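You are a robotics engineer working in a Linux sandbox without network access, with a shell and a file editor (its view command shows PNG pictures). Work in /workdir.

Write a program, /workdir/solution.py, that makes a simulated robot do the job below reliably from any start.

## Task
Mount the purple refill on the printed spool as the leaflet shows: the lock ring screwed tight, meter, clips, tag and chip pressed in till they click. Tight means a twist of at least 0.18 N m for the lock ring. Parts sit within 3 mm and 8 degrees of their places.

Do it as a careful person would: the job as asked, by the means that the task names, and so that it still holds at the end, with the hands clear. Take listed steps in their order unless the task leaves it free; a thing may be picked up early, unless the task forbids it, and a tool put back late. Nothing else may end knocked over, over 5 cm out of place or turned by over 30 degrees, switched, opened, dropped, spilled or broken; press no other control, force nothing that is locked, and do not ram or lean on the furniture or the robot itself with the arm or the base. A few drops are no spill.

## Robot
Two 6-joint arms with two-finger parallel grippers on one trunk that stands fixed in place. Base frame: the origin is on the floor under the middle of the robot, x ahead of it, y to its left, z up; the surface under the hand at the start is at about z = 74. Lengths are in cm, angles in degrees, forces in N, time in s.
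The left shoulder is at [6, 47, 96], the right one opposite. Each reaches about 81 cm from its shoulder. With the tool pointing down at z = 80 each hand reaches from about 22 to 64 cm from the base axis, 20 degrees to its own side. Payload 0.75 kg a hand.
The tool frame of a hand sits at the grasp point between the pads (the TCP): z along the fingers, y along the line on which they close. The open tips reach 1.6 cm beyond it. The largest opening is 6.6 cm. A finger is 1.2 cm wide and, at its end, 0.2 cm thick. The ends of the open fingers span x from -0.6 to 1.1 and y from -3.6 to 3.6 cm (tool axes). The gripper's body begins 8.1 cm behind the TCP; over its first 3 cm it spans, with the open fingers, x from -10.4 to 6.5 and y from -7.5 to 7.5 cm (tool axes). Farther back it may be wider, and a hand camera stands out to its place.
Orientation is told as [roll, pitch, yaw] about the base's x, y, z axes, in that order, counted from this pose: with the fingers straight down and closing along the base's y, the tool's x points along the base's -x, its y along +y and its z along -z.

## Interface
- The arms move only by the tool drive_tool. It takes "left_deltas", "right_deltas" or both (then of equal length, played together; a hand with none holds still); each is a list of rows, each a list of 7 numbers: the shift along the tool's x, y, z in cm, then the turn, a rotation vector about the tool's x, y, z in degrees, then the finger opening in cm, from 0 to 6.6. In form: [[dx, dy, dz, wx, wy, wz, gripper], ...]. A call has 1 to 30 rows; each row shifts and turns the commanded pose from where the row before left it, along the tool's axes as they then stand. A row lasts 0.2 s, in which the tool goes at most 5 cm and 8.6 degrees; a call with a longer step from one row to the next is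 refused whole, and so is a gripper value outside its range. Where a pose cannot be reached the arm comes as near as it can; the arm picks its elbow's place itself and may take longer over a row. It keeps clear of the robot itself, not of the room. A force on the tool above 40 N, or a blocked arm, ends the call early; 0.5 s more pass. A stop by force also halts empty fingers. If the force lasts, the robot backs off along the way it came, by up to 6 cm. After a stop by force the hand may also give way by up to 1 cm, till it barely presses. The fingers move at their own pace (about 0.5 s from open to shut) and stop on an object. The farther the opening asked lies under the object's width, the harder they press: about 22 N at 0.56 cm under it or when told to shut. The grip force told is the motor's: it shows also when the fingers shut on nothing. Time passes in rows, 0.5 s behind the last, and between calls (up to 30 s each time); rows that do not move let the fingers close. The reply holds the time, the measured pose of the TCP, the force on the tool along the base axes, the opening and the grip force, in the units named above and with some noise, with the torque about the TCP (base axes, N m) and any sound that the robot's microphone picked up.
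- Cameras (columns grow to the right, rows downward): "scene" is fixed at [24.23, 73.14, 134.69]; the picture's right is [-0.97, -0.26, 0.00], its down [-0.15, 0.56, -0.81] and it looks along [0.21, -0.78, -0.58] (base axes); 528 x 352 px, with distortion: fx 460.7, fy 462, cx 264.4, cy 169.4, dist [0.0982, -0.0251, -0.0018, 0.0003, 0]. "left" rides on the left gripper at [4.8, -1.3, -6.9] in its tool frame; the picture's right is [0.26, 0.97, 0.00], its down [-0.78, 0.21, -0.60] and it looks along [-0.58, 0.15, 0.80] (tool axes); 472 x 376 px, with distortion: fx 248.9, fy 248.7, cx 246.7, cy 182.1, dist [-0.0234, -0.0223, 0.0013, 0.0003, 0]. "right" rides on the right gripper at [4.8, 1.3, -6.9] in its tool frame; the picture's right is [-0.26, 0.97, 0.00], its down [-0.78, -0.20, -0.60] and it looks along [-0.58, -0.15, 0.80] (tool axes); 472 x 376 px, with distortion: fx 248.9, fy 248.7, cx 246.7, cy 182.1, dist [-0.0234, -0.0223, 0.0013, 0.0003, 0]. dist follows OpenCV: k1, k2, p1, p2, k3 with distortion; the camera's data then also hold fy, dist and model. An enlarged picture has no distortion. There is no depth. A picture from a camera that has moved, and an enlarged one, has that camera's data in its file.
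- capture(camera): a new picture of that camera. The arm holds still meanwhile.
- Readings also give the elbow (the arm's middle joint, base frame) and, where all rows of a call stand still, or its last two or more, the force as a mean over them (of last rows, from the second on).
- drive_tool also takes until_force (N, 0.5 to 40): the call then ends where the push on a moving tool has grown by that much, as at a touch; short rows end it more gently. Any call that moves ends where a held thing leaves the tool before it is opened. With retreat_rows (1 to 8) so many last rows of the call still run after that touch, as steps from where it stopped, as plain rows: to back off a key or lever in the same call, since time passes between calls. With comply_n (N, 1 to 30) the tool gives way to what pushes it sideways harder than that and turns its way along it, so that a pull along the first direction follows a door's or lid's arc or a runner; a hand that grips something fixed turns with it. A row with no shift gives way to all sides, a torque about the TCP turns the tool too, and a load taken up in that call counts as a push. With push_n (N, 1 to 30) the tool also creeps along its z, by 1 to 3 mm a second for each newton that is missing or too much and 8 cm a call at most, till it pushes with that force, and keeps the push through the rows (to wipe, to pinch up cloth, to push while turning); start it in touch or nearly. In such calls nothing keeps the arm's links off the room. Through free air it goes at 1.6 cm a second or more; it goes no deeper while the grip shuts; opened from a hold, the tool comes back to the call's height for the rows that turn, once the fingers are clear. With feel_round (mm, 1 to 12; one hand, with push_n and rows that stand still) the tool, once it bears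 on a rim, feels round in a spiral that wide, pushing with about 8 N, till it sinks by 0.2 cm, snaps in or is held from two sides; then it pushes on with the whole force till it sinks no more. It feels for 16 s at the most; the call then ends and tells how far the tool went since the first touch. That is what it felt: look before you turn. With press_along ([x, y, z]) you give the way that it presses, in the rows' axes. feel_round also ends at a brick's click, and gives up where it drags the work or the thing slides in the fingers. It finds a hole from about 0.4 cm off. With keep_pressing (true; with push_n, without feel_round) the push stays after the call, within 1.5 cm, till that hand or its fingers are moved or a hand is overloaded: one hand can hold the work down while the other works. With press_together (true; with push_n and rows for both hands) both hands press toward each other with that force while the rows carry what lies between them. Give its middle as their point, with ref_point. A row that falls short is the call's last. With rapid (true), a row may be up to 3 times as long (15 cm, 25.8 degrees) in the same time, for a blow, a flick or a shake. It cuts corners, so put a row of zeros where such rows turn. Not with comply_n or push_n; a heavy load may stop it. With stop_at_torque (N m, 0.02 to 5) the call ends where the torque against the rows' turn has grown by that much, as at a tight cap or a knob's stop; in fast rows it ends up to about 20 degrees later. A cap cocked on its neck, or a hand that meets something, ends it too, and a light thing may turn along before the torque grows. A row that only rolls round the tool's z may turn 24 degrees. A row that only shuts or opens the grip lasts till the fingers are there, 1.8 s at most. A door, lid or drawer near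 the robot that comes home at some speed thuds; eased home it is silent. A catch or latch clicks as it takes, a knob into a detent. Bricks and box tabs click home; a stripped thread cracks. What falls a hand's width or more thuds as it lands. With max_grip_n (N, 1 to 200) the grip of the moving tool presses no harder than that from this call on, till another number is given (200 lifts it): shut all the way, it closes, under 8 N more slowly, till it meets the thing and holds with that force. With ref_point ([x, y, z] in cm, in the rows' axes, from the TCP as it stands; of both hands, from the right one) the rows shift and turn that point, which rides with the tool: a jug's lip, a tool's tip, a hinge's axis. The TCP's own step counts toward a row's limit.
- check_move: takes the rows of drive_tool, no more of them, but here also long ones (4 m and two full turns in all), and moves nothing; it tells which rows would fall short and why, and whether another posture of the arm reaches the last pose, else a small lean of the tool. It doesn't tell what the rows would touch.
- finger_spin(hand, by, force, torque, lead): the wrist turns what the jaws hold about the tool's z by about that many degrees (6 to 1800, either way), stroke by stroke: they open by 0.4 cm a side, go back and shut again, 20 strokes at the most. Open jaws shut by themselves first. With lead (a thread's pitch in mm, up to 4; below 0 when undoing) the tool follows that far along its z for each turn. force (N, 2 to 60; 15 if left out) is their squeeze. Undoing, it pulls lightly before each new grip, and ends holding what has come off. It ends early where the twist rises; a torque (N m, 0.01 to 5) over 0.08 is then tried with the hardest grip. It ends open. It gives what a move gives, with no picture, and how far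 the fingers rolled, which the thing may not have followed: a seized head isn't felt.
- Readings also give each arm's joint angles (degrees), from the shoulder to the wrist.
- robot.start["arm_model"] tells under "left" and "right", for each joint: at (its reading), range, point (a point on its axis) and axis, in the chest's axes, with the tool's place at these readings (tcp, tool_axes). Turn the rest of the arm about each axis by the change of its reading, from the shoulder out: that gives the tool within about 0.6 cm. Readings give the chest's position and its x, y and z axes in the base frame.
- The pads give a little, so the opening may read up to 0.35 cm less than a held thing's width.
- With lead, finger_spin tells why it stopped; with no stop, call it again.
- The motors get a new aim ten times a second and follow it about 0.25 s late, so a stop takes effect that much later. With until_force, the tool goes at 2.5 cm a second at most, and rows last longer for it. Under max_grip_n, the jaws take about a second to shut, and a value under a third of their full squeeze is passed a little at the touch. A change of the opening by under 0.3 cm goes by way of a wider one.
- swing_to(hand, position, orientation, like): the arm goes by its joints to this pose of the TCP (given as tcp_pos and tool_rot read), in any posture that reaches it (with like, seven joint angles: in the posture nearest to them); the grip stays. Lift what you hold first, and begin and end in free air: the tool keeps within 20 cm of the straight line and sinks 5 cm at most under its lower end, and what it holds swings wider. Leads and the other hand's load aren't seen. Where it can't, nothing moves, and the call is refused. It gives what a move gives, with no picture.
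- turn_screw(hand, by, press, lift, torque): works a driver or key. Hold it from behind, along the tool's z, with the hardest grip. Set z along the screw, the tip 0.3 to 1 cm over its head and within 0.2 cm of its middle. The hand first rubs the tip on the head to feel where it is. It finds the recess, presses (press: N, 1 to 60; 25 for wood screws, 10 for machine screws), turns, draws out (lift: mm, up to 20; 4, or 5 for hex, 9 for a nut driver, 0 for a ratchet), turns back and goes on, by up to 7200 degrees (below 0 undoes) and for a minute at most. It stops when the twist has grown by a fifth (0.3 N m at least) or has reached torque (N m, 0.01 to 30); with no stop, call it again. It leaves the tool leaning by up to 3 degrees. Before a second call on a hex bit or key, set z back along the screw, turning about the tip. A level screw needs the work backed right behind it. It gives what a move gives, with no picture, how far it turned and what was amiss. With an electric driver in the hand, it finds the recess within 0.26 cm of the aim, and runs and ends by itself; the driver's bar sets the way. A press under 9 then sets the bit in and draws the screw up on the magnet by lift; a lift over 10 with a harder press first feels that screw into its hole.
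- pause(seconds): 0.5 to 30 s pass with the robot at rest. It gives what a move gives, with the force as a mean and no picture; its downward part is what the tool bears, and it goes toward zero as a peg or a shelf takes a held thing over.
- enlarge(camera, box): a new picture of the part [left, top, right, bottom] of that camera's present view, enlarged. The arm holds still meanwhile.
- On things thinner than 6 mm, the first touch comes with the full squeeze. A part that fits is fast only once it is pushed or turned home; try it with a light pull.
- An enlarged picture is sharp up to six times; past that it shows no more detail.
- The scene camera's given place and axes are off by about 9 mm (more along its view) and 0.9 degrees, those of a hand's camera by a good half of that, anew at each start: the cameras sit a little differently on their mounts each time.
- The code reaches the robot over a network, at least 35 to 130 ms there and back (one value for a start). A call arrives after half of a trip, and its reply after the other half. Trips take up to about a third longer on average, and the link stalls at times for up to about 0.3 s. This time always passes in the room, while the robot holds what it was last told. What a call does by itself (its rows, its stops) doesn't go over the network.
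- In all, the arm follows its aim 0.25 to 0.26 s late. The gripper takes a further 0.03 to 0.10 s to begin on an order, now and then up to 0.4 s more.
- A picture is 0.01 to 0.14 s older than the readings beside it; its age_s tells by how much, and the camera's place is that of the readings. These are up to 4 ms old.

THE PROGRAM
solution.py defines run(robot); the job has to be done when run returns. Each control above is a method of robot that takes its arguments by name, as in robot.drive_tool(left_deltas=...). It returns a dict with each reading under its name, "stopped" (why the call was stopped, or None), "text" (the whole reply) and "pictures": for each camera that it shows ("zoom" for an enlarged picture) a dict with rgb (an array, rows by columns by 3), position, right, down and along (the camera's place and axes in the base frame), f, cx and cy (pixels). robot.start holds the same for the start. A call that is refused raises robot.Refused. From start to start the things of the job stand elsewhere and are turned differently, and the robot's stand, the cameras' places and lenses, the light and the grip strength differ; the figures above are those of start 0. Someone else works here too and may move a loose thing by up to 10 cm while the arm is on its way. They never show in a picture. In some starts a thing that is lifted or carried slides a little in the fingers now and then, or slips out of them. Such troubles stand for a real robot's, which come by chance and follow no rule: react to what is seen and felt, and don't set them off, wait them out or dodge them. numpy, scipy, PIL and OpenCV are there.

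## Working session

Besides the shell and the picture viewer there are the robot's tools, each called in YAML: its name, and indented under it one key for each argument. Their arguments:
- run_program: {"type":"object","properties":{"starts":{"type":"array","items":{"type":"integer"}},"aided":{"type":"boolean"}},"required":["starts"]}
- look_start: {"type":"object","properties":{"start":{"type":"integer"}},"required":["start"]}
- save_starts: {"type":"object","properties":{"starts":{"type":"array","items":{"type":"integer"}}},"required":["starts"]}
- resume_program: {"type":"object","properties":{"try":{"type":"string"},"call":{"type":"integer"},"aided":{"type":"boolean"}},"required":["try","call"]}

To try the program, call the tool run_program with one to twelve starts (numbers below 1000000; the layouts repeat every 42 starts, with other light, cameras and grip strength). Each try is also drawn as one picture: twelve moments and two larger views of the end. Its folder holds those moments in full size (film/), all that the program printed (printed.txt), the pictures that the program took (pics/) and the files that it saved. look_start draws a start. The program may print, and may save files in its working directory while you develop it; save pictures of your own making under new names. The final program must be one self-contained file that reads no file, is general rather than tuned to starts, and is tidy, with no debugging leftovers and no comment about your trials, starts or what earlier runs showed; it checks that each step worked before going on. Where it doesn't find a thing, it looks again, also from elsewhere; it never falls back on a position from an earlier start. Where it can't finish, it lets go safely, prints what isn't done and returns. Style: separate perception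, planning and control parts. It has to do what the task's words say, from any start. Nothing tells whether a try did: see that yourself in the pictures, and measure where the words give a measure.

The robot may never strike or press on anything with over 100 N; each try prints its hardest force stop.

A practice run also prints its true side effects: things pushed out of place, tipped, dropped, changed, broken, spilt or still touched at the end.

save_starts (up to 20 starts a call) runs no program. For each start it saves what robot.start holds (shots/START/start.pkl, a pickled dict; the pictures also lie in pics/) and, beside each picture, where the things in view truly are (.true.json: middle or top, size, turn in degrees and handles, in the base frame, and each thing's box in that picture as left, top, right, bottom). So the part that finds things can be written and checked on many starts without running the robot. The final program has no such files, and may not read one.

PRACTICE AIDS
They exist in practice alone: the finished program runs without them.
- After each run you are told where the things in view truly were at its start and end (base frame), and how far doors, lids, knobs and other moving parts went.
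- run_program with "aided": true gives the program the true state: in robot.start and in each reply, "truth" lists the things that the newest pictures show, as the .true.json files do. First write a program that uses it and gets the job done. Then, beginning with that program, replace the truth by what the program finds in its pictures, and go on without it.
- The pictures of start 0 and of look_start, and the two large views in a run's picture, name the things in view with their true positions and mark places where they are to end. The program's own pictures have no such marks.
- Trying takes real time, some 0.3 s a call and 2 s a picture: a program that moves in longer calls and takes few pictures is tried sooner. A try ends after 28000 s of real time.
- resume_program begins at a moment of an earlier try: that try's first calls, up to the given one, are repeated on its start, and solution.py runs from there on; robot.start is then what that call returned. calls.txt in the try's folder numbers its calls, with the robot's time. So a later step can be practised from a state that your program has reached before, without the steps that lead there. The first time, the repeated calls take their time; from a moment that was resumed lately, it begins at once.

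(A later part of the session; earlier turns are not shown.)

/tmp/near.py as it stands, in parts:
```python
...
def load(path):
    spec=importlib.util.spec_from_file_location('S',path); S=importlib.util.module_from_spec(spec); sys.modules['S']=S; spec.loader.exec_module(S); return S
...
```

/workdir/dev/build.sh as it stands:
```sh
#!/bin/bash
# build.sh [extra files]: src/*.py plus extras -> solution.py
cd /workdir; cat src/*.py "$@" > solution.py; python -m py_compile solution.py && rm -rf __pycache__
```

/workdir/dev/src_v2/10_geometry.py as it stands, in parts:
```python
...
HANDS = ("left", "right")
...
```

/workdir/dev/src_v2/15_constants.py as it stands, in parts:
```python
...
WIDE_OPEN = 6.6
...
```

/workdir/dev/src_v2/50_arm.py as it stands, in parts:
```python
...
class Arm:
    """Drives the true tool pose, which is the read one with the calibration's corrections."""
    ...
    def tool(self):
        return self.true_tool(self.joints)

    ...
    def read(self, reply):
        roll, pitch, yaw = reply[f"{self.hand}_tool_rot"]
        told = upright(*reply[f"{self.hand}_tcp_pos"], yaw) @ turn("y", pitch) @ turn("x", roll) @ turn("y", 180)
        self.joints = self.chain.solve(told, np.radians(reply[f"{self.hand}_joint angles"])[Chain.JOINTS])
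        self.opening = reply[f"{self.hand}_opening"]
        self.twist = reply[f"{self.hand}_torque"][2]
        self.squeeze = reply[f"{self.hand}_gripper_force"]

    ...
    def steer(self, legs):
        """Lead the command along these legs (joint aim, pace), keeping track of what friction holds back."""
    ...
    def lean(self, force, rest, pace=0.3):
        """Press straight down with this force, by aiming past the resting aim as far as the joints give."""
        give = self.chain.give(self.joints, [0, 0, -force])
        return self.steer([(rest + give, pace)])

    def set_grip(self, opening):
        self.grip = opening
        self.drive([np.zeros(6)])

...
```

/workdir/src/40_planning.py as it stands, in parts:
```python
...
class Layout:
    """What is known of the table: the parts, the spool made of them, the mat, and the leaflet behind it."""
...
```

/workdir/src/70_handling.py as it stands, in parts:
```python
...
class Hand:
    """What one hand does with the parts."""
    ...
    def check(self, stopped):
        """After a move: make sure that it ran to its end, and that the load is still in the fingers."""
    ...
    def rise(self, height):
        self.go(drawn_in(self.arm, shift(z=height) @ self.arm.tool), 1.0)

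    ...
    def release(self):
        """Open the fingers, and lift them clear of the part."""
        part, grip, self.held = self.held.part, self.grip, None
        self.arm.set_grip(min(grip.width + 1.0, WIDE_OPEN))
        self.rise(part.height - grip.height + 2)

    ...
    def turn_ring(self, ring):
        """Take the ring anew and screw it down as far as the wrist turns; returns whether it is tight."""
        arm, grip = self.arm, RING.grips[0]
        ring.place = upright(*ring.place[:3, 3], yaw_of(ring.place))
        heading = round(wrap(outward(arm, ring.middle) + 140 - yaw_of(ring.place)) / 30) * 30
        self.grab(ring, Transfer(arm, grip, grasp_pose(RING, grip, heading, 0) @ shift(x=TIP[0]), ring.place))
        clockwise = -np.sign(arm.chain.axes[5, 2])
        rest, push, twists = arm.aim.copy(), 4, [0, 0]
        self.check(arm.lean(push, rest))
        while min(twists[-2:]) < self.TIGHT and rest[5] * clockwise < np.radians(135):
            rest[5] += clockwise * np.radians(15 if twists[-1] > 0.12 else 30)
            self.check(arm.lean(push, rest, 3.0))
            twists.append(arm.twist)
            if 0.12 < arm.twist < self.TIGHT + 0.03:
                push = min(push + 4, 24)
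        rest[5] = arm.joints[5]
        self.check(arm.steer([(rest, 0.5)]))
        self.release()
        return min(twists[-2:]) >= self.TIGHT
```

```bash
cd /workdir && cat dev/undo1.py | head -70; echo -----; cat dev/res1.py | head -40; echo ----; sed -n 1235,1345p solution.py
```

```text
def run(robot):
    def body(robot):
        global JOB, BASE
        BASE = CALL; JOB = J = undump(f'/workdir/runs/042_start54/st_{CALL}.pkl', robot)
        hand = J.spool_hand(); arm = hand.arm; ring = J.layout.mounted(RING); grip = RING.grips[0]
        def rel():
            arm.photograph(ring.middle, 9)
            T = {t['name']: t for t in ROBOT.seen}
            return {n: T[n]['yaw'] for n in ('lock ring', 'spool flange', 'spool hub') if n in T}
        ring.place = upright(*ring.place[:3, 3], yaw_of(ring.place))
        heading = round(wrap(outward(arm, ring.middle) - 100 - yaw_of(ring.place)) / 30) * 30
        hand.grab(ring, Transfer(arm, grip, grasp_pose(RING, grip, heading, 0) @ shift(x=TIP[0]), ring.place))
        cw = -np.sign(arm.chain.axes[5, 2]); rest = arm.aim.copy()
        note('U start', rel())
        for push in (2, 2, 2, 2, 6, 6, 6, 10, 10, 10, 14, 14, 14, 18, 18, 18, 22, 22, 22, 22, 22, 22):
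            rest[5] -= cw * np.radians(3 if push > 2 else 2)
            arm.lean(push, rest, 3.0)
            tz = np.mean([ROBOT.drive_tool(**arm.deltas([np.zeros(6)] * 2))[arm.hand + '_torque'][2] for _ in range(3)])
            note('U', push, 'Tz %.2f' % tz, rel())
    dev_run(robot, body)
CALL = 463
-----
def run(robot):
    def body(robot):
        global JOB, BASE
        BASE = 516; JOB = J = undump('/workdir/runs/035_start49/st_495.pkl', robot)
        for a in J.arms: a.read(robot.start)
        J.arms[0].aim = J.arms[0].joints.copy(); J.arms[0].grip = 0
        [t for t in J.layout.loose if t.part is METER][0].fallen = True; J.layout.doubt_all()
        st = Job.steps; Job.steps = lambda s: list(st(s))[7:8]; J.run()
    dev_run(robot, body)
----
    """The steps along a path of tool poses, as the robot takes them."""
    return np.array([to_twist(inverse(a) @ b) for a, b in zip(path, path[1:])]) * np.r_[1, 1, 1, [180 / np.pi] * 3]


class Arm:
    """Drives the true tool pose, which is the read one with the calibration's corrections."""

    # For each joint: how far friction holds it behind its aim, and the least step that is worth taking.
    DEAD_BAND = np.radians([0.08, 0.67, 0.38, 0.16, 0.21, 0.08])
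    NOTICEABLE = np.radians([0.04, 0.12, 0.2, 0.2, 0.15, 0.1])
    WOBBLE = np.outer(np.repeat([-1.7, 1.5, -1.35, 1.2, -1.05, 0.9, -0.7], 2),
                      np.radians([0.08, 0.62, -0.38, 0.17, -0.25, 0.08]))

    def __init__(self, robot, hand):
        self.robot, self.hand = robot, hand
        self.chain = Chain(robot.start, hand)
        self.lens = robot.start["pictures"][hand]
        self.told_mount = inverse(self.chain.rest_tool) @ camera_pose(self.lens)
        self.correct(np.zeros(15))
        self.joints, self.aim, self.lag = self.chain.rest.copy(), self.chain.rest.copy(), np.zeros(6)
        self.grip, self.clicks = WIDE_OPEN, 0
        self.read(robot.start)

    def correct(self, corrections):
        """Take on joint offsets (6), a shift of the fingers (3) and a twist of the camera's mount (6)."""
        self.corrections = np.array(corrections)
        self.offsets, self.finger_shift = corrections[:6], shift(*corrections[6:9])
        self.mount = self.told_mount @ from_twist(corrections[9:])

    def true_tool(self, joints):
        return self.chain.forward(joints + self.offsets) @ self.finger_shift

    def joints_for(self, tool):
        return self.chain.posture(tool @ inverse(self.finger_shift)) - self.offsets

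    @property
    def tool(self):
        return self.true_tool(self.joints)

    def short_of(self, tool):
        """How far the hand is from a tool pose; a turn counts as the way that it takes the wrist."""
        return np.abs(difference(tool, self.tool) * Chain.LEVER).max()

    def read(self, reply):
        roll, pitch, yaw = reply[f"{self.hand}_tool_rot"]
        told = upright(*reply[f"{self.hand}_tcp_pos"], yaw) @ turn("y", pitch) @ turn("x", roll) @ turn("y", 180)
        self.joints = self.chain.solve(told, np.radians(reply[f"{self.hand}_joint angles"])[Chain.JOINTS])
        self.opening = reply[f"{self.hand}_opening"]
        self.twist = reply[f"{self.hand}_torque"][2]
        self.squeeze = reply[f"{self.hand}_gripper_force"]

    def call(self, control, **arguments):
        """Use one of the robot's controls, and listen for a part that clicks in or pops out again."""
        reply = getattr(self.robot, control)(**arguments)
        heard = str(reply.get("heard"))
        self.clicks += heard.count("snap") - heard.count("pop")
        return reply

    def deltas(self, rows):
        return {f"{self.hand}_deltas": [[*map(float, row), float(self.grip)] for row in rows]}

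    def drive(self, rows):
        """Play rows of six numbers with the present grip; returns why they were stopped, if they were."""
        for first in range(0, len(rows), 30):
            reply = self.call("drive_tool", **self.deltas(rows[first:first + 30]))
            self.read(reply)
            if reply["stopped"]:
                return reply["stopped"]
        return None

    def can_reach(self, tool):
        """Whether the robot finds that it can take this tool pose without meeting itself."""
        rows = self.rows(self.aim, self.joints_for(tool), 4.0)
        rows = to_rows(self.chain.path(self.aim, self.joints_for(tool), min(len(rows), 30)))
        return "fall short" not in self.call("check_move", **self.deltas(rows))["text"]

    def rows(self, first, last, pace):
        """Rows that lead the commanded pose from one joint aim to another."""
        steps = to_rows(self.chain.path(first, last, 8)).reshape(8, 2, 3)
        shifts, turns = np.linalg.norm(steps, axis=2).max(0) * 8
        return to_rows(self.chain.path(first, last, int(max(shifts / pace, turns / min(7.5, 2.5 * pace + 1))) + 1))

    def between(self, start, end, count):
        return self.chain.path(self.joints_for(start), self.joints_for(end), count, start, end)

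    def move(self, goal, pace=4.0):
        """One move toward the goal. It first takes up the slack that friction leaves in the joints."""
        change = self.joints_for(goal) - self.joints
        slack = np.clip(np.abs(change) / self.NOTICEABLE, 0, 1) * (np.sign(change) * self.DEAD_BAND - self.lag)
        return self.steer([(self.aim + slack, 4.0), (self.aim + slack + change, pace)])

    def settle(self, goal):
        """Move to a goal close by, with a dying wobble of the aim that shakes the joints free of their friction."""
        aim = self.aim - self.lag + self.joints_for(goal) - self.joints
        stopped = self.steer([(aim, 0.6), *((aim + swing, 4.0) for swing in self.WOBBLE), (aim, 4.0)])
        self.lag = self.lag * bool(stopped)
        return stopped

    def steer(self, legs):
        """Lead the command along these legs (joint aim, pace), keeping track of what friction holds back."""
        aims, paces = zip(*legs)
        before, rows = self.joints, list(map(self.rows, [self.aim, *aims], aims, paces))
        stopped = self.drive(np.concatenate(rows))
        moved = self.joints - before
        lag = np.clip(self.lag + aims[-1] - self.aim - moved, -self.DEAD_BAND, self.DEAD_BAND)
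        self.lag = np.where(np.abs(moved) > np.radians(0.15), np.sign(moved) * self.DEAD_BAND, lag)
        self.aim = self.joints + self.lag if stopped else aims[-1]
        return stopped

    def lean(self, force, rest, pace=0.3):
        """Press straight down with this force, by aiming past the resting aim as far as the joints give."""
```

```bash
cd /workdir && cat > /tmp/strokes.py <<'E'
import glob,sys
for run in sorted(glob.glob('runs/05[0-6]_start*')):
    try: calls=[l.split() for l in open(run+'/calls.txt')]
    except Exception: continue
    runs=[];n=0
    for c in calls:
        if c[3]=='drive_tool': n+=1
        else:
            if n>=13: runs.append((int(c[0])-n,n,float(c[1])))
            n=0
    print(run,len(calls),[(a,n) for a,n,t in runs])
E
python3 /tmp/strokes.py | tail -36
```

```text
runs/050_start41 530 [(269, 18), (292, 18), (315, 18), (338, 18), (361, 18), (384, 20), (409, 21), (435, 15)]
runs/053_start100 631 [(254, 17), (277, 19), (302, 18), (326, 19), (351, 18), (374, 15)]
runs/053_start105 617 [(244, 17), (267, 18), (291, 19), (316, 18), (340, 23), (369, 14), (412, 14)]
runs/053_start108 782 [(256, 14), (353, 19), (378, 17), (401, 18), (425, 17), (448, 18), (472, 18)]
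runs/053_start109 691 [(318, 17), (341, 17), (364, 17), (387, 17), (410, 17), (433, 17)]
runs/053_start126 725 [(272, 17), (295, 18), (319, 17), (342, 18), (366, 18), (390, 18), (414, 16)]
runs/053_start74 697 [(270, 19), (295, 18), (319, 19), (344, 19), (369, 18), (393, 17)]
runs/053_start79 609 [(183, 13), (235, 19), (260, 19), (285, 19), (310, 19), (335, 17), (379, 13)]
runs/053_start81 599 [(254, 18), (278, 18), (302, 18), (326, 18), (350, 15)]
runs/053_start83 651 [(285, 17), (308, 17), (331, 17), (354, 18), (377, 17), (399, 17), (422, 14)]
runs/053_start88 785 [(138, 24), (345, 17), (368, 17), (391, 17), (414, 17), (437, 17), (460, 18), (483, 18), (506, 20), (553, 13)]
runs/053_start91 793 [(344, 20), (370, 17), (393, 21), (420, 21), (446, 18), (491, 14)]
runs/053_start96 790 [(353, 18), (377, 19), (402, 21), (429, 19), (454, 18), (563, 13)]
runs/054_start1 108 []
runs/054_start39 140 []
runs/054_start41 103 []
runs/055_start1 125 []
runs/055_start39 147 []
runs/055_start41 137 []
runs/056_start103 649 [(249, 18), (273, 18), (297, 19), (322, 19), (347, 19), (372, 19)]
runs/056_start107 703 [(326, 19), (350, 19), (375, 18), (398, 18), (422, 17), (445, 18), (469, 16)]
runs/056_start112 909 [(284, 18), (308, 18), (332, 19), (357, 19), (382, 19), (407, 27), (440, 23), (469, 27), (502, 27), (535, 26), (590, 18), (613, 27), (646, 14)]
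runs/056_start118 686 [(286, 17), (309, 17), (332, 19), (357, 18), (381, 19), (406, 17)]
runs/056_start120 709 [(304, 20), (330, 22), (358, 21), (385, 20), (411, 20), (437, 20), (463, 15)]
runs/056_start125 751 [(285, 18), (309, 18), (332, 18), (356, 18), (379, 18), (402, 18), (425, 20), (450, 18)]
runs/056_start130 946 [(314, 20), (340, 17), (363, 17), (386, 17), (409, 21), (436, 26), (468, 28), (502, 24), (532, 28), (566, 25), (612, 24), (642, 28), (675, 14)]
runs/056_start142 839 [(279, 18), (302, 18), (326, 18), (349, 20), (375, 19), (400, 15), (750, 13)]
runs/056_start151 725 [(367, 18), (391, 18), (415, 17), (438, 17), (461, 17), (484, 14)]
runs/056_start92 694 [(318, 20), (344, 19), (369, 18), (393, 18), (417, 19), (442, 16)]
runs/056_start94 635 [(227, 19), (252, 19), (277, 18), (301, 19), (326, 18), (350, 17)]
runs/056_start97 590 [(259, 17), (282, 17), (305, 17), (328, 17), (351, 19)]
```

```bash
cd /workdir && sed -n 466,502p runs/056_start130/calls.txt; grep -n "def grab" -A32 solution.py; cat dev/dev.py | head -80; ls shots | tr '\n' ' '
```

```text
466 648.9 s drive_tool
467 649.0 s enlarge
468 650.5 s drive_tool
469 654.4 s drive_tool
470 658.3 s drive_tool
471 659.8 s drive_tool
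472 660.8 s drive_tool
473 662.3 s drive_tool
474 663.3 s drive_tool
475 664.3 s drive_tool
476 665.4 s drive_tool
477 666.5 s drive_tool
478 667.7 s drive_tool
479 669.0 s drive_tool
480 670.2 s drive_tool
481 671.4 s drive_tool
482 672.5 s drive_tool
483 673.5 s drive_tool
484 674.8 s drive_tool
485 676.0 s drive_tool
486 677.0 s drive_tool
487 678.3 s drive_tool
488 679.5 s drive_tool
489 680.5 s drive_tool
490 681.8 s drive_tool
491 683.8 s drive_tool
492 684.8 s drive_tool
493 686.4 s drive_tool
494 687.6 s drive_tool
495 692.5 s drive_tool
496 692.6 s enlarge
497 693.2 s enlarge
498 694.1 s drive_tool
499 699.0 s drive_tool
500 700.0 s drive_tool
501 700.1 s enlarge
502 701.6 s drive_tool
1515:    def grab(self, thing, transfer):
1516-        """Come down on a thing from just over it, and shut the fingers."""
1517-        arm, grip = self.arm, transfer.grip
1518-        opening = opening_for(grip, transfer.askew)
1519-        arm.set_grip(opening)
1520-        self.travel(transfer.tool_for(thing.place @ shift(z=thing.part.height - grip.height + 1.2)))
1521-        self.locate(thing, 0.7)
1522-        self.descend(transfer.tool_for(thing.place), TIP, 0.17)
1523-        arm.set_grip(0)
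1524-        if not -0.5 < arm.opening - grip.width < 0.35:
1525-            arm.set_grip(opening)
1526-            raise Trouble(f"the fingers did not get hold of the {thing.part.name}")
1527-        self.held, self.grip, self.taken_from = thing, grip, thing.place @ turn("z", transfer.askew)
1528-        self.hold = inverse(arm.tool) @ self.taken_from
1529-        self.hold[1, 3] = inverse(transfer.grasp)[1, 3]
1530-        thing.place = arm.tool @ self.hold
1531-
1532-    def take(self, thing, transfer):
1533-        tool = transfer.tool_for(thing.place)
1534-        self.layout.shunned.append((self.arm, tool, 3))
1535-        self.arm.grip = WIDE_OPEN
1536-        self.look_at(thing, np.degrees(np.arctan2(-tool[0, 1], tool[1, 1])))
1537-        self.locate(thing, 1.5)
1538-        self.grab(thing, transfer)
1539-        self.check_hold()
1540-        self.rise(2)
1541-        self.check_hold()
1542-
1543-    def release(self):
1544-        """Open the fingers, and lift them clear of the part."""
1545-        part, grip, self.held = self.held.part, self.grip, None
1546-        self.arm.set_grip(min(grip.width + 1.0, WIDE_OPEN))
1547-        self.rise(part.height - grip.height + 2)


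# ---------------------------------------------------------------- dev helpers
import pickle, time, sys, traceback, os, functools
np.set_printoptions(precision=2, suppress=True, linewidth=190)
NAMES = {'hub':'spool hub', 'coil':'refill coil', 'flange':'spool flange', 'pod':'desiccant pod', 'lock ring':'lock ring',
         'meter':'humidity meter', 'clip':'filament clip', 'tag':'material tag', 'chip':'colour chip', 'tipped pod':'desiccant pod ', 'flipped meter':'humidity meter '}
PARTS = {NAMES[p.name]: p for p in (HUB, COIL, FLANGE, RING, POD, METER, CLIP, TAG, CHIP, TIPPED_POD, FLIPPED_METER)}
REC = []; ROBOT = None; NOTES = None; JOB = None; BASE = 0
def note(*a):
    if NOTES: print(f'#{ROBOT.n()}', *a, file=NOTES)
class Log:
    def __init__(s, robot):
        s.r = robot; s.start = robot.start; s.Refused = robot.Refused; s.log = [('start', {}, robot.start)]; s.last = robot.start; s.seen = robot.start.get('truth', []); s.t = 0
    def __getattr__(s, name):
        def call(**k):
            r = getattr(s.r, name)(**k); c = dict(r); s.t = r.get('time_s', s.t)
            if 'time_s' in r: s.last = r
            if r.get('pictures'):
                c['pictures'] = {a: dict(p, rgb=cv2.imencode('.jpg', p['rgb'], [cv2.IMWRITE_JPEG_QUALITY, 30])[1]) for a, p in r['pictures'].items()}
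                s.seen = r.get('truth', [])
                if JOB: c['corrections'] = [a.corrections for a in JOB.arms]
            s.log.append((name, k, c))
            extra = [l for l in r.get('text', '').split('\n') if l and (not l.startswith(('time_s', 'left_', 'right_', 'chest', 'taken', 'truth')) and 'times; it has' not in l and 'joints allow' not in l or 'out of reach' in l)]
            if name == 'drive_tool' and JOB:
                for h in JOB.hands.values():
                    if h.held and r[h.arm.hand + '_gripper_force'] < 12: note('   slack', r[h.arm.hand + '_gripper_force'], r[h.arm.hand + '_opening'])
            if extra and not (name == 'check_move' and 'short' not in r['text']): note('   !!', name, str(extra)[:330])
            return r
        return call
    def save(s): pickle.dump(s.log, open('log.pkl', 'wb'))
    def n(s): return len(s.log) - 1 + BASE
def fmt(T):
    U = T if T[2, 2] > 0 else T @ turn('y', 180)
    return '(%.2f %.2f %.2f y%.1f l%.1f)' % (*T[:3, 3], yaw_of(U), lean_of(U))
def err(a, b):
    d = difference(a, b); return np.r_[d[:3], np.degrees(d[3:])]
def overlay(p, model, X, sc=1.2):
    im = cv2.resize(p.rgb.astype(np.uint8)[..., ::-1].copy(), None, fx=sc, fy=sc, interpolation=cv2.INTER_CUBIC)
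    if model:
      for j, (c, _, px, _) in enumerate(edges_in_view(p, model, inverse(p.camera) @ X)):
        for u in px: cv2.circle(im, tuple(int(v) for v in ((u + .5) * sc - .5) * 16), 14, [(0, 0, 255), (0, 255, 255), (255, 255, 0), (255, 0, 255)][j % 4], -1, cv2.LINE_AA, 4)
    return im
def truth_layout(T):
    L = Layout(); todo = L.spool + L.loose
    for t in T:
        if t['name'] in PARTS:
            th = [x for x in todo if x.part is PARTS[t['name']] and x.place is None][0]; th.place = upright(*t['centre'][:2], 74, t['yaw'] + 15 * (t['name'] == 'lock ring'))
    px, py = ([t['centre'][:2] for t in T if t['name'] == 'blue pulley'] + [(45, 45)])[0]
    L.set_ground((GRID[..., 0] > px - 18) & (GRID[..., 0] < px + 21) & (GRID[..., 1] > py - 60) & (GRID[..., 1] < py - 2), GRID[..., 0] < px + 24); return L
def dump(obj, name):
    class P(pickle.Pickler):
        def persistent_id(s, o):
            if isinstance(o, Part): return ('part', o.name)
            if isinstance(o, Grip): return ('grip', [(p.name, p.grips.index(o)) for p in PARTS.values() if o in p.grips][0])
            if isinstance(o, Seat): return ('seat', SEATS.index(o))
            if isinstance(o, Log): return ('robot',)
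            if type(o).__name__ in ('Arm', 'Hand', 'Layout', 'Thing', 'Chain', 'Calibration', 'Job', 'Scout'):
                k = id(o)
                if k not in s.ids: s.ids[k] = o; s.todo.append(o)
                return ('obj', type(o).__name__, k)
    with open(name, 'wb') as f:
        p = P(f); p.ids = {}; p.todo = []; p.dump(obj)
        while p.todo:
            o = p.todo.pop(); p.dump((id(o), o.__dict__))
def undump(name, robot):
    objs = {}
    class U(pickle.Unpickler):
        def persistent_load(s, k):
            if k[0] == 'part': return PARTS[NAMES[k[1]]]
            if k[0] == 'grip': return PARTS[NAMES[k[1][0]]].grips[k[1][1]]
            if k[0] == 'seat': return SEATS[k[1]]
            if k[0] == 'robot': return robot
            if k[2] not in objs: objs[k[2]] = object.__new__(globals()[k[1]])
            return objs[k[2]]
    with open(name, 'rb') as f:
        u = U(f); obj = u.load()
        try:
            while 1:
                k, d = u.load(); objs[k].__dict__.update(d)
0 1 10 11 12 13 14 15 16 17 18 19 2 20 21 22 23 24 25 26 27 28 29 3 30 31 32 33 34 35 36 37 38 39 4 40 41 5 6 7 8 9 
```

save_starts:
  starts: [130,112]

```text
shots/130: start.pkl, pics/000_scene.true.json, pics/000_right.true.json, pics/000_left.true.json
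shots/112: start.pkl, pics/000_scene.true.json, pics/000_right.true.json, pics/000_left.true.json
```

```bash
cd /workdir && cat > dev/spin1.py <<'E'


import pickle
def run(robot):
    class Shim:
        start = pickle.load(open('/workdir/shots/130/start.pkl', 'rb'))
        Refused = robot.Refused
        last = None
        def __getattr__(s, name):
            def call(**k):
                r = getattr(robot, name)(**k)
                if 'time_s' in r: Shim.last = r
                return r
            return call
    side = max(HANDS, key=lambda h: robot.start[h + '_gripper_force'])
    print('hand', side, robot.start[side + '_gripper_force'], robot.start[side + '_opening'], robot.start[side + '_torque'], robot.start[side + '_ft_force'])
    arm = Arm(Shim(), side); arm.read(robot.start); arm.aim = arm.joints.copy(); arm.grip = 0
    def rel():
        r = robot.enlarge(camera=side, box=[100, 50, 400, 289])
        T = {t['name']: t for t in r.get('truth', [])}
        return {n[-4:]: (T[n]['yaw'], T[n]['centre'][2]) for n in ('lock ring', 'spool flange', 'spool hub') if n in T}
    cw = -np.sign(arm.chain.axes[5, 2]); rest = arm.aim.copy()
    def show(tag, push, stopped):
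        r = Shim.last
        print(tag, push, 'j6 %.0f' % np.degrees(arm.joints[5]), 'Tz', arm.twist, 'F', r[side + '_ft_force'], 'z', r[side + '_tcp_pos'][2], 'open', arm.opening, stopped, rel())
    show('start', 4, arm.lean(4, rest))
    for push in (4, 8, 12, 16, 20, 24, 24, 24, 24, 24, 24, 28, 28, 32, 32):
        rest[5] += cw * np.radians(15)
        stopped = arm.lean(push, rest, 3.0)
        show('on', push, stopped)
        if stopped: break
    rest[5] = arm.joints[5]
    show('relax', 24, arm.lean(24, rest))
    for push in (28,) * 12:
        rest[5] -= cw * np.radians(1.5)
        show('back', push, arm.lean(push, rest, 3.0))
    for push in (10,) * 4:
        rest[5] -= cw * np.radians(10)
        show('free', push, arm.lean(push, rest, 3.0))
    for push in (10,) * 2:
        rest[5] += cw * np.radians(10)
        show('free cw', push, arm.lean(push, rest, 3.0))
E
dev/build.sh dev/spin1.py; python3 -c "
import pickle; s=pickle.load(open('shots/130/start.pkl','rb')); print(list(s))"
```

```text
['stopped', 'text', 'time_s', 'left_tcp_pos', 'left_tool_rot', 'left_ft_force', 'left_torque', 'left_opening', 'left_gripper_force', 'left_joint angles', 'left_elbow', 'right_tcp_pos', 'right_tool_rot', 'right_ft_force', 'right_torque', 'right_opening', 'right_gripper_force', 'right_joint angles', 'right_elbow', 'chest position', 'chest axes', 'pictures', 'arm_model']
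```

resume_program:
  try: "056_start130"
  call: 471
  aided: true

```text
start 130: the program ran to its end; ended at 700 s after 70 calls; force stops 0; side effects: reel side is still touched; reel ring is still touched; picture: runs/058_start130/film.png
truly, at the start (base frame, cm): spool hub middle [52.5, 16.9, 77.5], turned -90.0 degrees; refill coil middle [51.1, 33.9, 76.1], turned -160.0 degrees; spool flange middle [57.6, -0.9, 74.6], turned -107.0 degrees; desiccant pod middle [38.3, 33.5, 76.8], turned -91.0 degrees; lock ring middle [33.2, 6.5, 74.6], turned -92.0 degrees; humidity meter middle [63.5, 33.1, 74.8], turned 172.0 degrees; filament clip middle [40.7, 3.3, 74.6], turned -19.0 degrees; filament clip middle [45.7, -8.3, 74.6], turned -63.0 degrees; material tag middle [42.2, 14.5, 74.6], turned -136.0 degrees; colour chip middle [42.2, 22.8, 74.6], turned 136.0 degrees; blue pulley middle [47.0, 48.0, 74.8], turned 90.0 degrees; brown mailer right inner wall middle [42.3, 57.9, 74.1], turned to -0.0 degrees (shut 90.0, open 0.0); brown mailer right wall top middle [42.3, 61.2, 74.1], turned to -0.0 degrees (shut 90.0, open 0.0); folded blue t-shirt middle [65.0, -29.8, 77.1], turned -89.0 degrees; folded blue t-shirt middle [65.8, -29.3, 75.0], turned -91.0 degrees
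truly, at the end (base frame, cm): spool hub middle [42.0, 17.6, 77.6], turned -89.0 degrees; refill coil middle [41.9, 17.7, 76.5], turned -173.0 degrees; spool flange middle [42.0, 17.6, 79.2], turned -89.0 degrees; desiccant pod middle [38.3, 33.5, 76.8], turned -91.0 degrees; lock ring middle [42.0, 17.6, 80.4], turned -82.0 degrees; humidity meter middle [63.5, 33.1, 74.8], turned 172.0 degrees; filament clip middle [40.7, 3.3, 74.6], turned -19.0 degrees; filament clip middle [45.7, -8.3, 74.6], turned -63.0 degrees; material tag middle [34.2, 38.3, 74.6], turned -120.0 degrees; colour chip middle [42.2, 38.3, 74.6], turned 180.0 degrees; blue pulley middle [47.0, 48.0, 74.8], turned 90.0 degrees; leaflet middle [80.2, 23.4, 87.3], turned -96.0 degrees; brown mailer right inner wall middle [42.3, 57.9, 74.1], turned to -0.0 degrees (shut 90.0, open 0.0); brown mailer right wall top middle [42.3, 61.2, 74.1], turned to -0.0 degrees (shut 90.0, open 0.0); folded blue t-shirt middle [65.0, -29.8, 77.1], turned -89.0 degrees
truly, parts that move: brown mailer right inner wall turns from 90 (shut) to 0 (open) degrees: -0 at the start, -0 to -0 on the way, -0 at the end; brown mailer right wall top turns from 90 (shut) to 0 (open) degrees: -0 at the start, -0 to -0 on the way, -0 at the end; brown mailer right back ear turns from 90 (shut) to 0 (open) degrees: 0 at the start, 0 to 0 on the way, 0 at the end; brown mailer right outer wall turns from 90 (shut) to 0 (open) degrees: -0 at the start, -0 to -0 on the way, -0 at the end; brown mailer right front ear turns from 90 (shut) to 0 (open) degrees: -0 at the start, -0 to -0 on the way, -0 at the end; brown mailer right lid wing turns from 90 (shut) to 0 (open) degrees: 0 at the start, 0 to 0 on the way, 0 at the end
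23.0, 77.6)}
back 28 j6 -79 Tz -0.12 F [0.8, 3.5, 12.4] z 80.6 open 5.83 None {'ring': (-117.0, 80.4), 'ange': (-123.0, 79.2), ' hub': (-123.0, 77.5)}
back 28 j6 -78 Tz -0.09 F [0.0, 2.2, 13.2] z 80.6 open 5.83 None {'ring': (-116.0, 80.4), 'ange': (-122.0, 79.2), ' hub': (-122.0, 77.5)}
back 28 j6 -76 Tz -0.13 F [0.0, 1.5, 13.1] z 80.58 open 5.83 None {'ring': (-114.0, 80.4), 'ange': (-121.0, 79.2), ' hub': (-121.0, 77.5)}
back 28 j6 -75 Tz -0.16 F [-1.2, 2.0, 13.6] z 80.61 open 5.83 None {'ring': (-113.0, 80.4), 'ange': (-120.0, 79.2), ' hub': (-120.0, 77.5)}
back 28 j6 -73 Tz -0.13 F [-0.2, 2.4, 11.7] z 80.6 open 5.83 None {'ring': (-112.0, 80.4), 'ange': (-118.0, 79.2), ' hub': (-118.0, 77.5)}
back 28 j6 -72 Tz -0.2 F [0.7, 0.7, 13.1] z 80.6 open 5.83 None {'ring': (-111.0, 80.4), 'ange': (-118.0, 79.2), ' hub': (-118.0, 77.5)}
back 28 j6 -71 Tz -0.24 F [3.0, -1.3, 15.0] z 80.6 open 5.83 None {'ring': (-110.0, 80.4), 'ange': (-116.0, 79.2), ' hub': (-116.0, 77.5)}
back 28 j6 -69 Tz -0.24 F [0.8, -0.5, 13.9] z 80.59 open 5.83 None {'ring': (-108.0, 80.4), 'ange': (-115.0, 79.2), ' hub': (-115.0, 77.5)}
back 28 j6 -68 Tz -0.25 F [-0.8, 0.8, 14.0] z 80.59 open 5.83 None {'ring': (-107.0, 80.4), 'ange': (-114.0, 79.2), ' hub': (-114.0, 77.5)}
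back 28 j6 -66 Tz -0.25 F [0.5, 0.1, 14.4] z 80.61 open 5.83 None {'ring': (-106.0, 80.4), 'ange': (-113.0, 79.2), ' hub': (-113.0, 77.5)}
back 28 j6 -65 Tz -0.25 F [1.0, 0.0, 13.9] z 80.61 open 5.83 None {'ring': (-105.0, 80.4), 'ange': (-111.0, 79.2), ' hub': (-111.0, 77.5)}
back 28 j6 -63 Tz -0.29 F [0.7, -0.3, 14.1] z 80.61 open 5.83 None {'ring': (-103.0, 80.4), 'ange': (-110.0, 79.2), ' hub': (-110.0, 77.5)}
free 10 j6 -52 Tz -0.03 F [-0.9, 1.1, -0.5] z 80.61 open 5.83 None {'ring': (-92.0, 80.4), 'ange': (-99.0, 79.2), ' hub': (-99.0, 77.6)}
free 10 j6 -42 Tz 0.02 F [0.6, -0.5, 0.6] z 80.62 open 5.8 None {'ring': (-82.0, 80.4), 'ange': (-89.0, 79.2), ' hub': (-89.0, 77.6)}
free 10 j6 -32 Tz 0.01 F [-0.7, -0.1, -0.1] z 80.62 open 5.8 None {'ring': (-72.0, 80.4), 'ange': (-79.0, 79.2), ' hub': (-79.0, 77.6)}
free 10 j6 -22 Tz -0.08 F [0.7, -0.4, -0.7] z 80.61 open 5.8 None {'ring': (-62.0, 80.4), 'ange': (-69.0, 79.2), ' hub': (-69.0, 77.6)}
free cw 10 j6 -31 Tz 0.0 F [-0.1, -0.7, -0.9] z 80.61 open 5.8 None {'ring': (-72.0, 80.4), 'ange': (-79.0, 79.2), ' hub': (-79.0, 77.6)}
free cw 10 j6 -41 Tz 0.01 F [0.6, -0.3, -0.3] z 80.61 open 5.8 None {'ring': (-82.0, 80.4), 'ange': (-89.0, 79.2), ' hub': (-89.0, 77.6)}
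```

```bash
cd /workdir && cp dev/final_v3.py solution.py && cat runs/058_start130/printed.txt; grep -n "def descend" -A22 solution.py; grep -n "def give" -A8 solution.py; grep -n "def check(" -A14 solution.py
```

```text
hand left 20.6 5.89 [0.09, 0.07, 0.01] [0.0, -0.5, -1.0]
start 4 j6 143 Tz -0.01 F [1.3, -1.6, 5.1] z 81.97 open 5.89 None {'ring': (85.0, 80.4), 'ange': (77.0, 79.2), ' hub': (78.0, 77.5)}
on 4 j6 130 Tz 0.19 F [-0.8, 1.1, 3.1] z 81.97 open 5.89 None {'ring': (72.0, 80.4), 'ange': (64.0, 79.2), ' hub': (65.0, 77.5)}
on 8 j6 115 Tz 0.2 F [1.9, -1.9, 8.3] z 81.94 open 5.89 None {'ring': (57.0, 80.4), 'ange': (49.0, 79.2), ' hub': (50.0, 77.5)}
on 12 j6 100 Tz 0.24 F [-0.5, -0.5, 10.6] z 81.93 open 5.89 None {'ring': (43.0, 80.4), 'ange': (35.0, 79.2), ' hub': (35.0, 77.5)}
on 16 j6 85 Tz 0.33 F [1.3, -1.8, 12.0] z 81.85 open 5.89 None {'ring': (29.0, 80.4), 'ange': (21.0, 79.2), ' hub': (22.0, 77.5)}
on 20 j6 70 Tz 0.24 F [2.6, -1.9, 11.4] z 81.45 open 5.92 None {'ring': (19.0, 80.4), 'ange': (11.0, 79.2), ' hub': (11.0, 77.5)}
on 24 j6 55 Tz 0.31 F [2.1, -1.2, 11.3] z 80.91 open 5.83 None {'ring': (13.0, 80.4), 'ange': (6.0, 79.2), ' hub': (6.0, 77.5)}
on 24 j6 40 Tz 0.25 F [0.4, 0.5, 11.2] z 80.74 open 5.83 None {'ring': (0.0, 80.4), 'ange': (-8.0, 79.2), ' hub': (-7.0, 77.5)}
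on 24 j6 25 Tz 0.26 F [0.1, -0.6, 10.7] z 80.65 open 5.83 None {'ring': (-15.0, 80.4), 'ange': (-22.0, 79.2), ' hub': (-22.0, 77.5)}
on 24 j6 10 Tz 0.25 F [-0.8, 0.1, 10.5] z 80.59 open 5.83 None {'ring': (-29.0, 80.4), 'ange': (-37.0, 79.2), ' hub': (-36.0, 77.5)}
on 24 j6 -5 Tz 0.3 F [-3.5, 3.4, 10.8] z 80.56 open 5.83 None {'ring': (-44.0, 80.4), 'ange': (-51.0, 79.2), ' hub': (-50.0, 77.5)}
on 24 j6 -20 Tz 0.28 F [-1.0, 0.1, 11.5] z 80.57 open 5.83 None {'ring': (-59.0, 80.4), 'ange': (-66.0, 79.2), ' hub': (-65.0, 77.5)}
on 28 j6 -35 Tz 0.3 F [-1.1, 2.2, 16.2] z 80.59 open 5.83 None {'ring': (-73.0, 80.4), 'ange': (-80.0, 79.2), ' hub': (-80.0, 77.6)}
on 28 j6 -50 Tz 0.36 F [-1.2, 3.7, 15.9] z 80.59 open 5.83 None {'ring': (-88.0, 80.4), 'ange': (-95.0, 79.2), ' hub': (-94.0, 77.5)}
on 32 j6 -64 Tz 0.43 F [-0.2, 4.1, 19.0] z 80.59 open 5.83 None {'ring': (-102.0, 80.4), 'ange': (-109.0, 79.2), ' hub': (-108.0, 77.5)}
on 32 j6 -80 Tz 0.34 F [2.2, 1.8, 18.6] z 80.61 open 5.83 None {'ring': (-117.0, 80.4), 'ange': (-124.0, 79.2), ' hub': (-123.0, 77.5)}
relax 24 j6 -80 Tz 0.07 F [-2.8, 3.0, 10.8] z 80.61 open 5.83 None {'ring': (-117.0, 80.4), 'ange': (-124.0, 79.2), ' hub': (-123.0, 77.6)}
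back 28 j6 -79 Tz -0.12 F [0.8, 3.5, 12.4] z 80.6 open 5.83 None {'ring': (-117.0, 80.4), 'ange': (-123.0, 79.2), ' hub': (-123.0, 77.5)}
back 28 j6 -78 Tz -0.09 F [0.0, 2.2, 13.2] z 80.6 open 5.83 None {'ring': (-116.0, 80.4), 'ange': (-122.0, 79.2), ' hub': (-122.0, 77.5)}
back 28 j6 -76 Tz -0.13 F [0.0, 1.5, 13.1] z 80.58 open 5.83 None {'ring': (-114.0, 80.4), 'ange': (-121.0, 79.2), ' hub': (-121.0, 77.5)}
back 28 j6 -75 Tz -0.16 F [-1.2, 2.0, 13.6] z 80.61 open 5.83 None {'ring': (-113.0, 80.4), 'ange': (-120.0, 79.2), ' hub': (-120.0, 77.5)}
back 28 j6 -73 Tz -0.13 F [-0.2, 2.4, 11.7] z 80.6 open 5.83 None {'ring': (-112.0, 80.4), 'ange': (-118.0, 79.2), ' hub': (-118.0, 77.5)}
back 28 j6 -72 Tz -0.2 F [0.7, 0.7, 13.1] z 80.6 open 5.83 None {'ring': (-111.0, 80.4), 'ange': (-118.0, 79.2), ' hub': (-118.0, 77.5)}
back 28 j6 -71 Tz -0.24 F [3.0, -1.3, 15.0] z 80.6 open 5.83 None {'ring': (-110.0, 80.4), 'ange': (-116.0, 79.2), ' hub': (-116.0, 77.5)}
back 28 j6 -69 Tz -0.24 F [0.8, -0.5, 13.9] z 80.59 open 5.83 None {'ring': (-108.0, 80.4), 'ange': (-115.0, 79.2), ' hub': (-115.0, 77.5)}
back 28 j6 -68 Tz -0.25 F [-0.8, 0.8, 14.0] z 80.59 open 5.83 None {'ring': (-107.0, 80.4), 'ange': (-114.0, 79.2), ' hub': (-114.0, 77.5)}
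back 28 j6 -66 Tz -0.25 F [0.5, 0.1, 14.4] z 80.61 open 5.83 None {'ring': (-106.0, 80.4), 'ange': (-113.0, 79.2), ' hub': (-113.0, 77.5)}
back 28 j6 -65 Tz -0.25 F [1.0, 0.0, 13.9] z 80.61 open 5.83 None {'ring': (-105.0, 80.4), 'ange': (-111.0, 79.2), ' hub': (-111.0, 77.5)}
back 28 j6 -63 Tz -0.29 F [0.7, -0.3, 14.1] z 80.61 open 5.83 None {'ring': (-103.0, 80.4), 'ange': (-110.0, 79.2), ' hub': (-110.0, 77.5)}
free 10 j6 -52 Tz -0.03 F [-0.9, 1.1, -0.5] z 80.61 open 5.83 None {'ring': (-92.0, 80.4), 'ange': (-99.0, 79.2), ' hub': (-99.0, 77.6)}
free 10 j6 -42 Tz 0.02 F [0.6, -0.5, 0.6] z 80.62 open 5.8 None {'ring': (-82.0, 80.4), 'ange': (-89.0, 79.2), ' hub': (-89.0, 77.6)}
free 10 j6 -32 Tz 0.01 F [-0.7, -0.1, -0.1] z 80.62 open 5.8 None {'ring': (-72.0, 80.4), 'ange': (-79.0, 79.2), ' hub': (-79.0, 77.6)}
free 10 j6 -22 Tz -0.08 F [0.7, -0.4, -0.7] z 80.61 open 5.8 None {'ring': (-62.0, 80.4), 'ange': (-69.0, 79.2), ' hub': (-69.0, 77.6)}
free cw 10 j6 -31 Tz 0.0 F [-0.1, -0.7, -0.9] z 80.61 open 5.8 None {'ring': (-72.0, 80.4), 'ange': (-79.0, 79.2), ' hub': (-79.0, 77.6)}
free cw 10 j6 -41 Tz 0.01 F [0.6, -0.3, -0.3] z 80.61 open 5.8 None {'ring': (-82.0, 80.4), 'ange': (-89.0, 79.2), ' hub': (-89.0, 77.6)}
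1446:    def descend(self, goal, point, tolerance):
1447-        """Come down to a tool pose, and bring a point of the tool to within about this distance of its place."""
1448-        arm = self.arm
1449-        if arm.tool[2, 3] > goal[2, 3] + 0.9:
1450-            self.go(shift(z=0.6) @ goal, 0.6)
1451-        for leeway in (1, 1.1, 1.35, 1.7, 2):
1452-            self.check(arm.settle(goal))
1453-            if np.linalg.norm((apply(goal, point) - apply(arm.tool, point)) * [1, 1, 0.6]) < leeway * tolerance:
1454-                break
1455-
1456-    # Looking
1457-
1458-    def picture_of(self, thing, margin):
1459-        picture = self.arm.photograph(thing.middle, thing.part.radius + margin)
1460-        return picture.behind([other for other in self.layout.things if other is not thing])
1461-
1462-    def locate(self, thing, reach, swing=15, least=CONFIRMING):
1463-        """Correct a thing's place from a picture; it may be this far and this much turned from where it was."""
1464-        picture = self.picture_of(thing, reach + 0.3)
1465-        if lean_of(thing.place) < 3 and not (thing.fallen and thing.level):
1466-            fit = find_upright(picture, thing.look, thing.place, self.layout.table + thing.level, reach, swing)
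1467-        else:
1468-            fit = find_free(picture, thing.part, thing.place, reach, swing)
154:    def give(self, joints, force):
155-        """How far the soft joints give under this force on the tool (N along the base axes)."""
156-        return self.forward(joints, True)[1][:3].T @ force / 100 / self.STIFFNESS
157-
158-    def to_wrist(self, tool):
159-        return apply(tool, [0, 0, -self.WRIST]) - self.shoulder
160-
161-    def posture(self, tool):
162-        """The joint angles of the elbow-up posture for a tool that points roughly down."""
1415:    def check(self, stopped):
1416-        """After a move: make sure that it ran to its end, and that the load is still in the fingers."""
1417-        if stopped:
1418-            self.layout.obstacles.append(Thing(OBSTACLE, shift(*self.arm.tool[:2, 3], self.layout.table)))
1419-        if self.held:
1420-            if self.arm.squeeze < 5:
1421-                self.arm.set_grip(0)
1422-            self.held.place = self.arm.tool @ self.hold
1423-            if self.arm.opening < self.grip.width - 0.6:
1424-                thing, self.held = self.held, None
1425-                thing.fallen = True
1426-                raise Slip(f"the {thing.part.name} slipped out of the fingers")
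1427-        if stopped:
1428-            raise Trouble(stopped)
1429-
```

```bash
cd /workdir && sed -n 1390,1445p solution.py; grep -n "^RING\b" -A3 solution.py; grep -n "RING_DOWN =" solution.py; grep -n "def inspect_spool" -A22 solution.py; grep -n "def look_at" -A25 solution.py; grep -n "TIGHT" src/*.py
```

```text
class Slip(Trouble):
    """A part fell out of the fingers."""


class Hand:
    """What one hand does with the parts."""

    TIGHT = 0.33
    DEPTH_DOUBT = {RING: 0.5, POD: 0.9}
    # outward from the shoulder, and across
    NUDGES = ((0, 0, 0), (0, 0, 0), (-0.12, 0, 0), (0, 0.12, 0), (0, -0.12, 0), (0.12, 0, 0))

    def __init__(self, arm, layout):
        self.arm, self.layout = arm, layout
        self.held = self.grip = self.hold = self.taken_from = None

    # Moving

    def go(self, tool, pace=4.0):
        stopped = self.arm.move(tool, pace)
        if not stopped and self.arm.short_of(tool) > 2.5:
            stopped = "the hand did not get where it was sent"
        self.check(stopped)

    def check(self, stopped):
        """After a move: make sure that it ran to its end, and that the load is still in the fingers."""
        if stopped:
            self.layout.obstacles.append(Thing(OBSTACLE, shift(*self.arm.tool[:2, 3], self.layout.table)))
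        if self.held:
            if self.arm.squeeze < 5:
                self.arm.set_grip(0)
            self.held.place = self.arm.tool @ self.hold
            if self.arm.opening < self.grip.width - 0.6:
                thing, self.held = self.held, None
                thing.fallen = True
                raise Slip(f"the {thing.part.name} slipped out of the fingers")
        if stopped:
            raise Trouble(stopped)

    def travel(self, goal):
        """Go to a tool pose over the things on the table, and slowly where the way leads down among them."""
        for tool in way(self.layout, self.arm, goal, self.held):
            if self.arm.short_of(tool) > 0.7 or self.arm.grip > self.arm.opening + 1:
                sinking = tool[2, 3] < min(self.arm.tool[2, 3] - 1, self.layout.table + HUB_HEIGHT + 2)
                self.go(tool, 1.2 if sinking else 3.0 if self.held else 4.0)

    def rise(self, height):
        self.go(drawn_in(self.arm, shift(z=height) @ self.arm.tool), 1.0)

    def park(self):
        side = np.sign(self.arm.chain.shoulder[1])
        parked = shift(28, 38 * side, self.layout.table + 26) @ tool_down(-20 * side)
        if np.linalg.norm(difference(parked, self.arm.tool)) > 3:
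            self.travel(parked)

606:RING = Part("lock ring", fixed_edges((warm, np.r_[lobed_edge(1.17), flipped(arc(2.31, 1.12))])),
607-            ((2.3, 2.85, 0, 1.2),), 30, Mark(warm, 1.15, 2.6, 1.0, 0.4), (Grip(ANY_WAY[::2], 5.9, 0.4),))
608-POD = Part("pod", pod_edges, ((0, 1.85, 0, 5.7),), 0, Mark(pale, 5.6, 1.2, 2.5, 0.35), (Grip(ANY_WAY, 3.7, 4.6),))
609-POD_AXIS = shift(z=1.85) @ turn("y", 90)
191:RING_DOWN = 1.25
1479:    def inspect_spool(self, swing=15, side=0):
1480-        face = self.layout.mounted(HUB, FLANGE)
1481-        self.look_at(face, outward(self.arm, face.middle) + side)
1482-        self.locate(face, 2.0, swing)
1483-
1484-    def follow(self, base):
1485-        """Correct the place of the part that the held one goes on, from what shows of it."""
1486-        face = self.layout.mounted(HUB, FLANGE)
1487-        for thing in {face: None, base: None}:
1488-            fit = refine(self.picture_of(thing, 0.6), thing.look, thing.place, doubt(thing.part, 0.15, 0.05, 0.2, 0.7))
1489-            if fit.support > USABLE and thing is face:
1490-                self.layout.move(face, fit.place)
1491-            elif fit.support > USABLE:
1492-                thing.place = fit.place
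1493-
1494-    def check_hold(self):
1495-        """Correct the held part's pose in the hand from a picture; it may have slid or swung in the fingers."""
1496-        thing, arm = self.held, self.arm
1497-        fit = find_held(arm.photograph(thing.middle, thing.part.radius + 1.0), thing.part, arm.tool, self.hold)
1498-        if fit.support > USABLE:
1499-            thing.place, self.hold = fit.place, inverse(arm.tool) @ fit.place
1500-
1501-    def check_seat(self, thing, seat):
1473:    def look_at(self, thing, heading):
1474-        tool = choose_view(self.layout, self.arm, thing, heading)
1475-        if tool is None:
1476-            raise Trouble(f"there is no way to look at the {thing.part.name}")
1477-        self.travel(tool)
1478-
1479-    def inspect_spool(self, swing=15, side=0):
1480-        face = self.layout.mounted(HUB, FLANGE)
1481-        self.look_at(face, outward(self.arm, face.middle) + side)
1482-        self.locate(face, 2.0, swing)
1483-
1484-    def follow(self, base):
1485-        """Correct the place of the part that the held one goes on, from what shows of it."""
1486-        face = self.layout.mounted(HUB, FLANGE)
1487-        for thing in {face: None, base: None}:
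1488-            fit = refine(self.picture_of(thing, 0.6), thing.look, thing.place, doubt(thing.part, 0.15, 0.05, 0.2, 0.7))
1489-            if fit.support > USABLE and thing is face:
1490-                self.layout.move(face, fit.place)
1491-            elif fit.support > USABLE:
1492-                thing.place = fit.place
1493-
1494-    def check_hold(self):
1495-        """Correct the held part's pose in the hand from a picture; it may have slid or swung in the fingers."""
1496-        thing, arm = self.held, self.arm
1497-        fit = find_held(arm.photograph(thing.middle, thing.part.radius + 1.0), thing.part, arm.tool, self.hold)
1498-        if fit.support > USABLE:
src/70_handling.py:18:    TIGHT = 0.33
src/70_handling.py:271:        while min(twists[-2:]) < self.TIGHT and rest[5] * clockwise < np.radians(135):
src/70_handling.py:275:            if 0.12 < arm.twist < self.TIGHT + 0.03:
src/70_handling.py:280:        return min(twists[-2:]) >= self.TIGHT
```

```bash
cd /workdir && cp -r src dev/src_v3 && python3 - <<'E'
p='src/70_handling.py'
s=open(p).read()
s=s.replace('''    TIGHT = 0.33
''','''    # Twists as read, with the wrist's friction: the one that the lock ring is given if it can be, and the least.
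    FIRM, TIGHT = 0.33, 0.22
''')
old=s[s.index("        clockwise = -np.sign(arm.chain.axes[5, 2])"):s.index("        return min(twists[-2:]) >= self.TIGHT\n")+len("        return min(twists[-2:]) >= self.TIGHT\n")]
new='''        tight = self.screw()
        self.release()
        return tight

    def screw(self):
        """Turn the held ring, leaning on it the harder the more it resists, so that the table holds the spool back.

        The twist counts only as long as the fingers have not slid down the ring, for then they bear on the flange.
        """
        arm = self.arm
        clockwise = -np.sign(arm.chain.axes[5, 2])
        rest, slack, lowest = arm.aim.copy(), arm.aim - arm.joints, arm.tool[2, 3] - 0.7
        push, hardest, twists, borne = 4, 24, [0, 0], 0
        self.check(arm.lean(push, rest))
        while min(twists[-2:]) < self.FIRM and rest[5] * clockwise < np.radians(135):
            rest[5] += clockwise * np.radians(15 if twists[-1] > 0.12 else 30)
            self.check(arm.lean(push, rest, 3.0))
            twists.append(arm.twist)
            if arm.tool[2, 3] > lowest:
                borne = max(borne, np.mean(twists[-3:]))
            if 0.12 < arm.twist < self.FIRM + 0.03:
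                push = min(push + 4, hardest)
        self.check(arm.steer([(arm.joints + slack, 0.5)]))
        return borne >= self.TIGHT and (min(twists[-2:]) >= self.FIRM or push == hardest)
'''
s=s.replace(old,new)
open(p,'w').write(s)
E
diff dev/src_v3/70_handling.py src/70_handling.py
cat > dev/spin2.py <<'E'


import pickle
def run(robot):
    class Shim:
        start = pickle.load(open('/workdir/shots/130/start.pkl', 'rb'))
        Refused = robot.Refused
        def __getattr__(s, name):
            def call(**k):
                r = getattr(robot, name)(**k)
                if name == 'drive_tool': print('Tz', r['left_torque'][2], 'F', r['left_ft_force'], 'pos', r['left_tcp_pos'], 'open', r['left_opening'], r['stopped'], r.get('heard'))
                return r
            return call
    arm = Arm(Shim(), 'left'); arm.read(robot.start); arm.aim = arm.joints.copy(); arm.grip = 0
    def rel():
        r = robot.enlarge(camera='left', box=[100, 50, 400, 289])
        T = {t['name']: t for t in r.get('truth', [])}
        return {n[-4:]: (T[n]['yaw'], T[n]['centre']) for n in ('lock ring', 'spool flange', 'spool hub') if n in T}
    hand = Hand(arm, Layout())
    print(rel())
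    print('tight:', hand.screw())
    print(rel())
    arm.set_grip(WIDE_OPEN); print(rel())
    hand.rise(2.8); print(rel())
E
dev/build.sh dev/spin2.py
```

```text
18c18,19
<     TIGHT = 0.33
---
>     # Twists as read, with the wrist's friction: the one that the lock ring is given if it can be, and the least.
>     FIRM, TIGHT = 0.33, 0.22
267a269,278
>         tight = self.screw()
>         self.release()
>         return tight
> 
>     def screw(self):
>         """Turn the held ring, leaning on it the harder the more it resists, so that the table holds the spool back.
> 
>         The twist counts only as long as the fingers have not slid down the ring, for then they bear on the flange.
>         """
>         arm = self.arm
269c280,281
<         rest, push, twists = arm.aim.copy(), 4, [0, 0]
---
>         rest, slack, lowest = arm.aim.copy(), arm.aim - arm.joints, arm.tool[2, 3] - 0.7
>         push, hardest, twists, borne = 4, 24, [0, 0], 0
271c283
<         while min(twists[-2:]) < self.TIGHT and rest[5] * clockwise < np.radians(135):
---
>         while min(twists[-2:]) < self.FIRM and rest[5] * clockwise < np.radians(135):
275,280c287,292
<             if 0.12 < arm.twist < self.TIGHT + 0.03:
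<                 push = min(push + 4, 24)
<         rest[5] = arm.joints[5]
<         self.check(arm.steer([(rest, 0.5)]))
<         self.release()
<         return min(twists[-2:]) >= self.TIGHT
---
>             if arm.tool[2, 3] > lowest:
>                 borne = max(borne, np.mean(twists[-3:]))
>             if 0.12 < arm.twist < self.FIRM + 0.03:
>                 push = min(push + 4, hardest)
>         self.check(arm.steer([(arm.joints + slack, 0.5)]))
>         return borne >= self.TIGHT and (min(twists[-2:]) >= self.FIRM or push == hardest)
```

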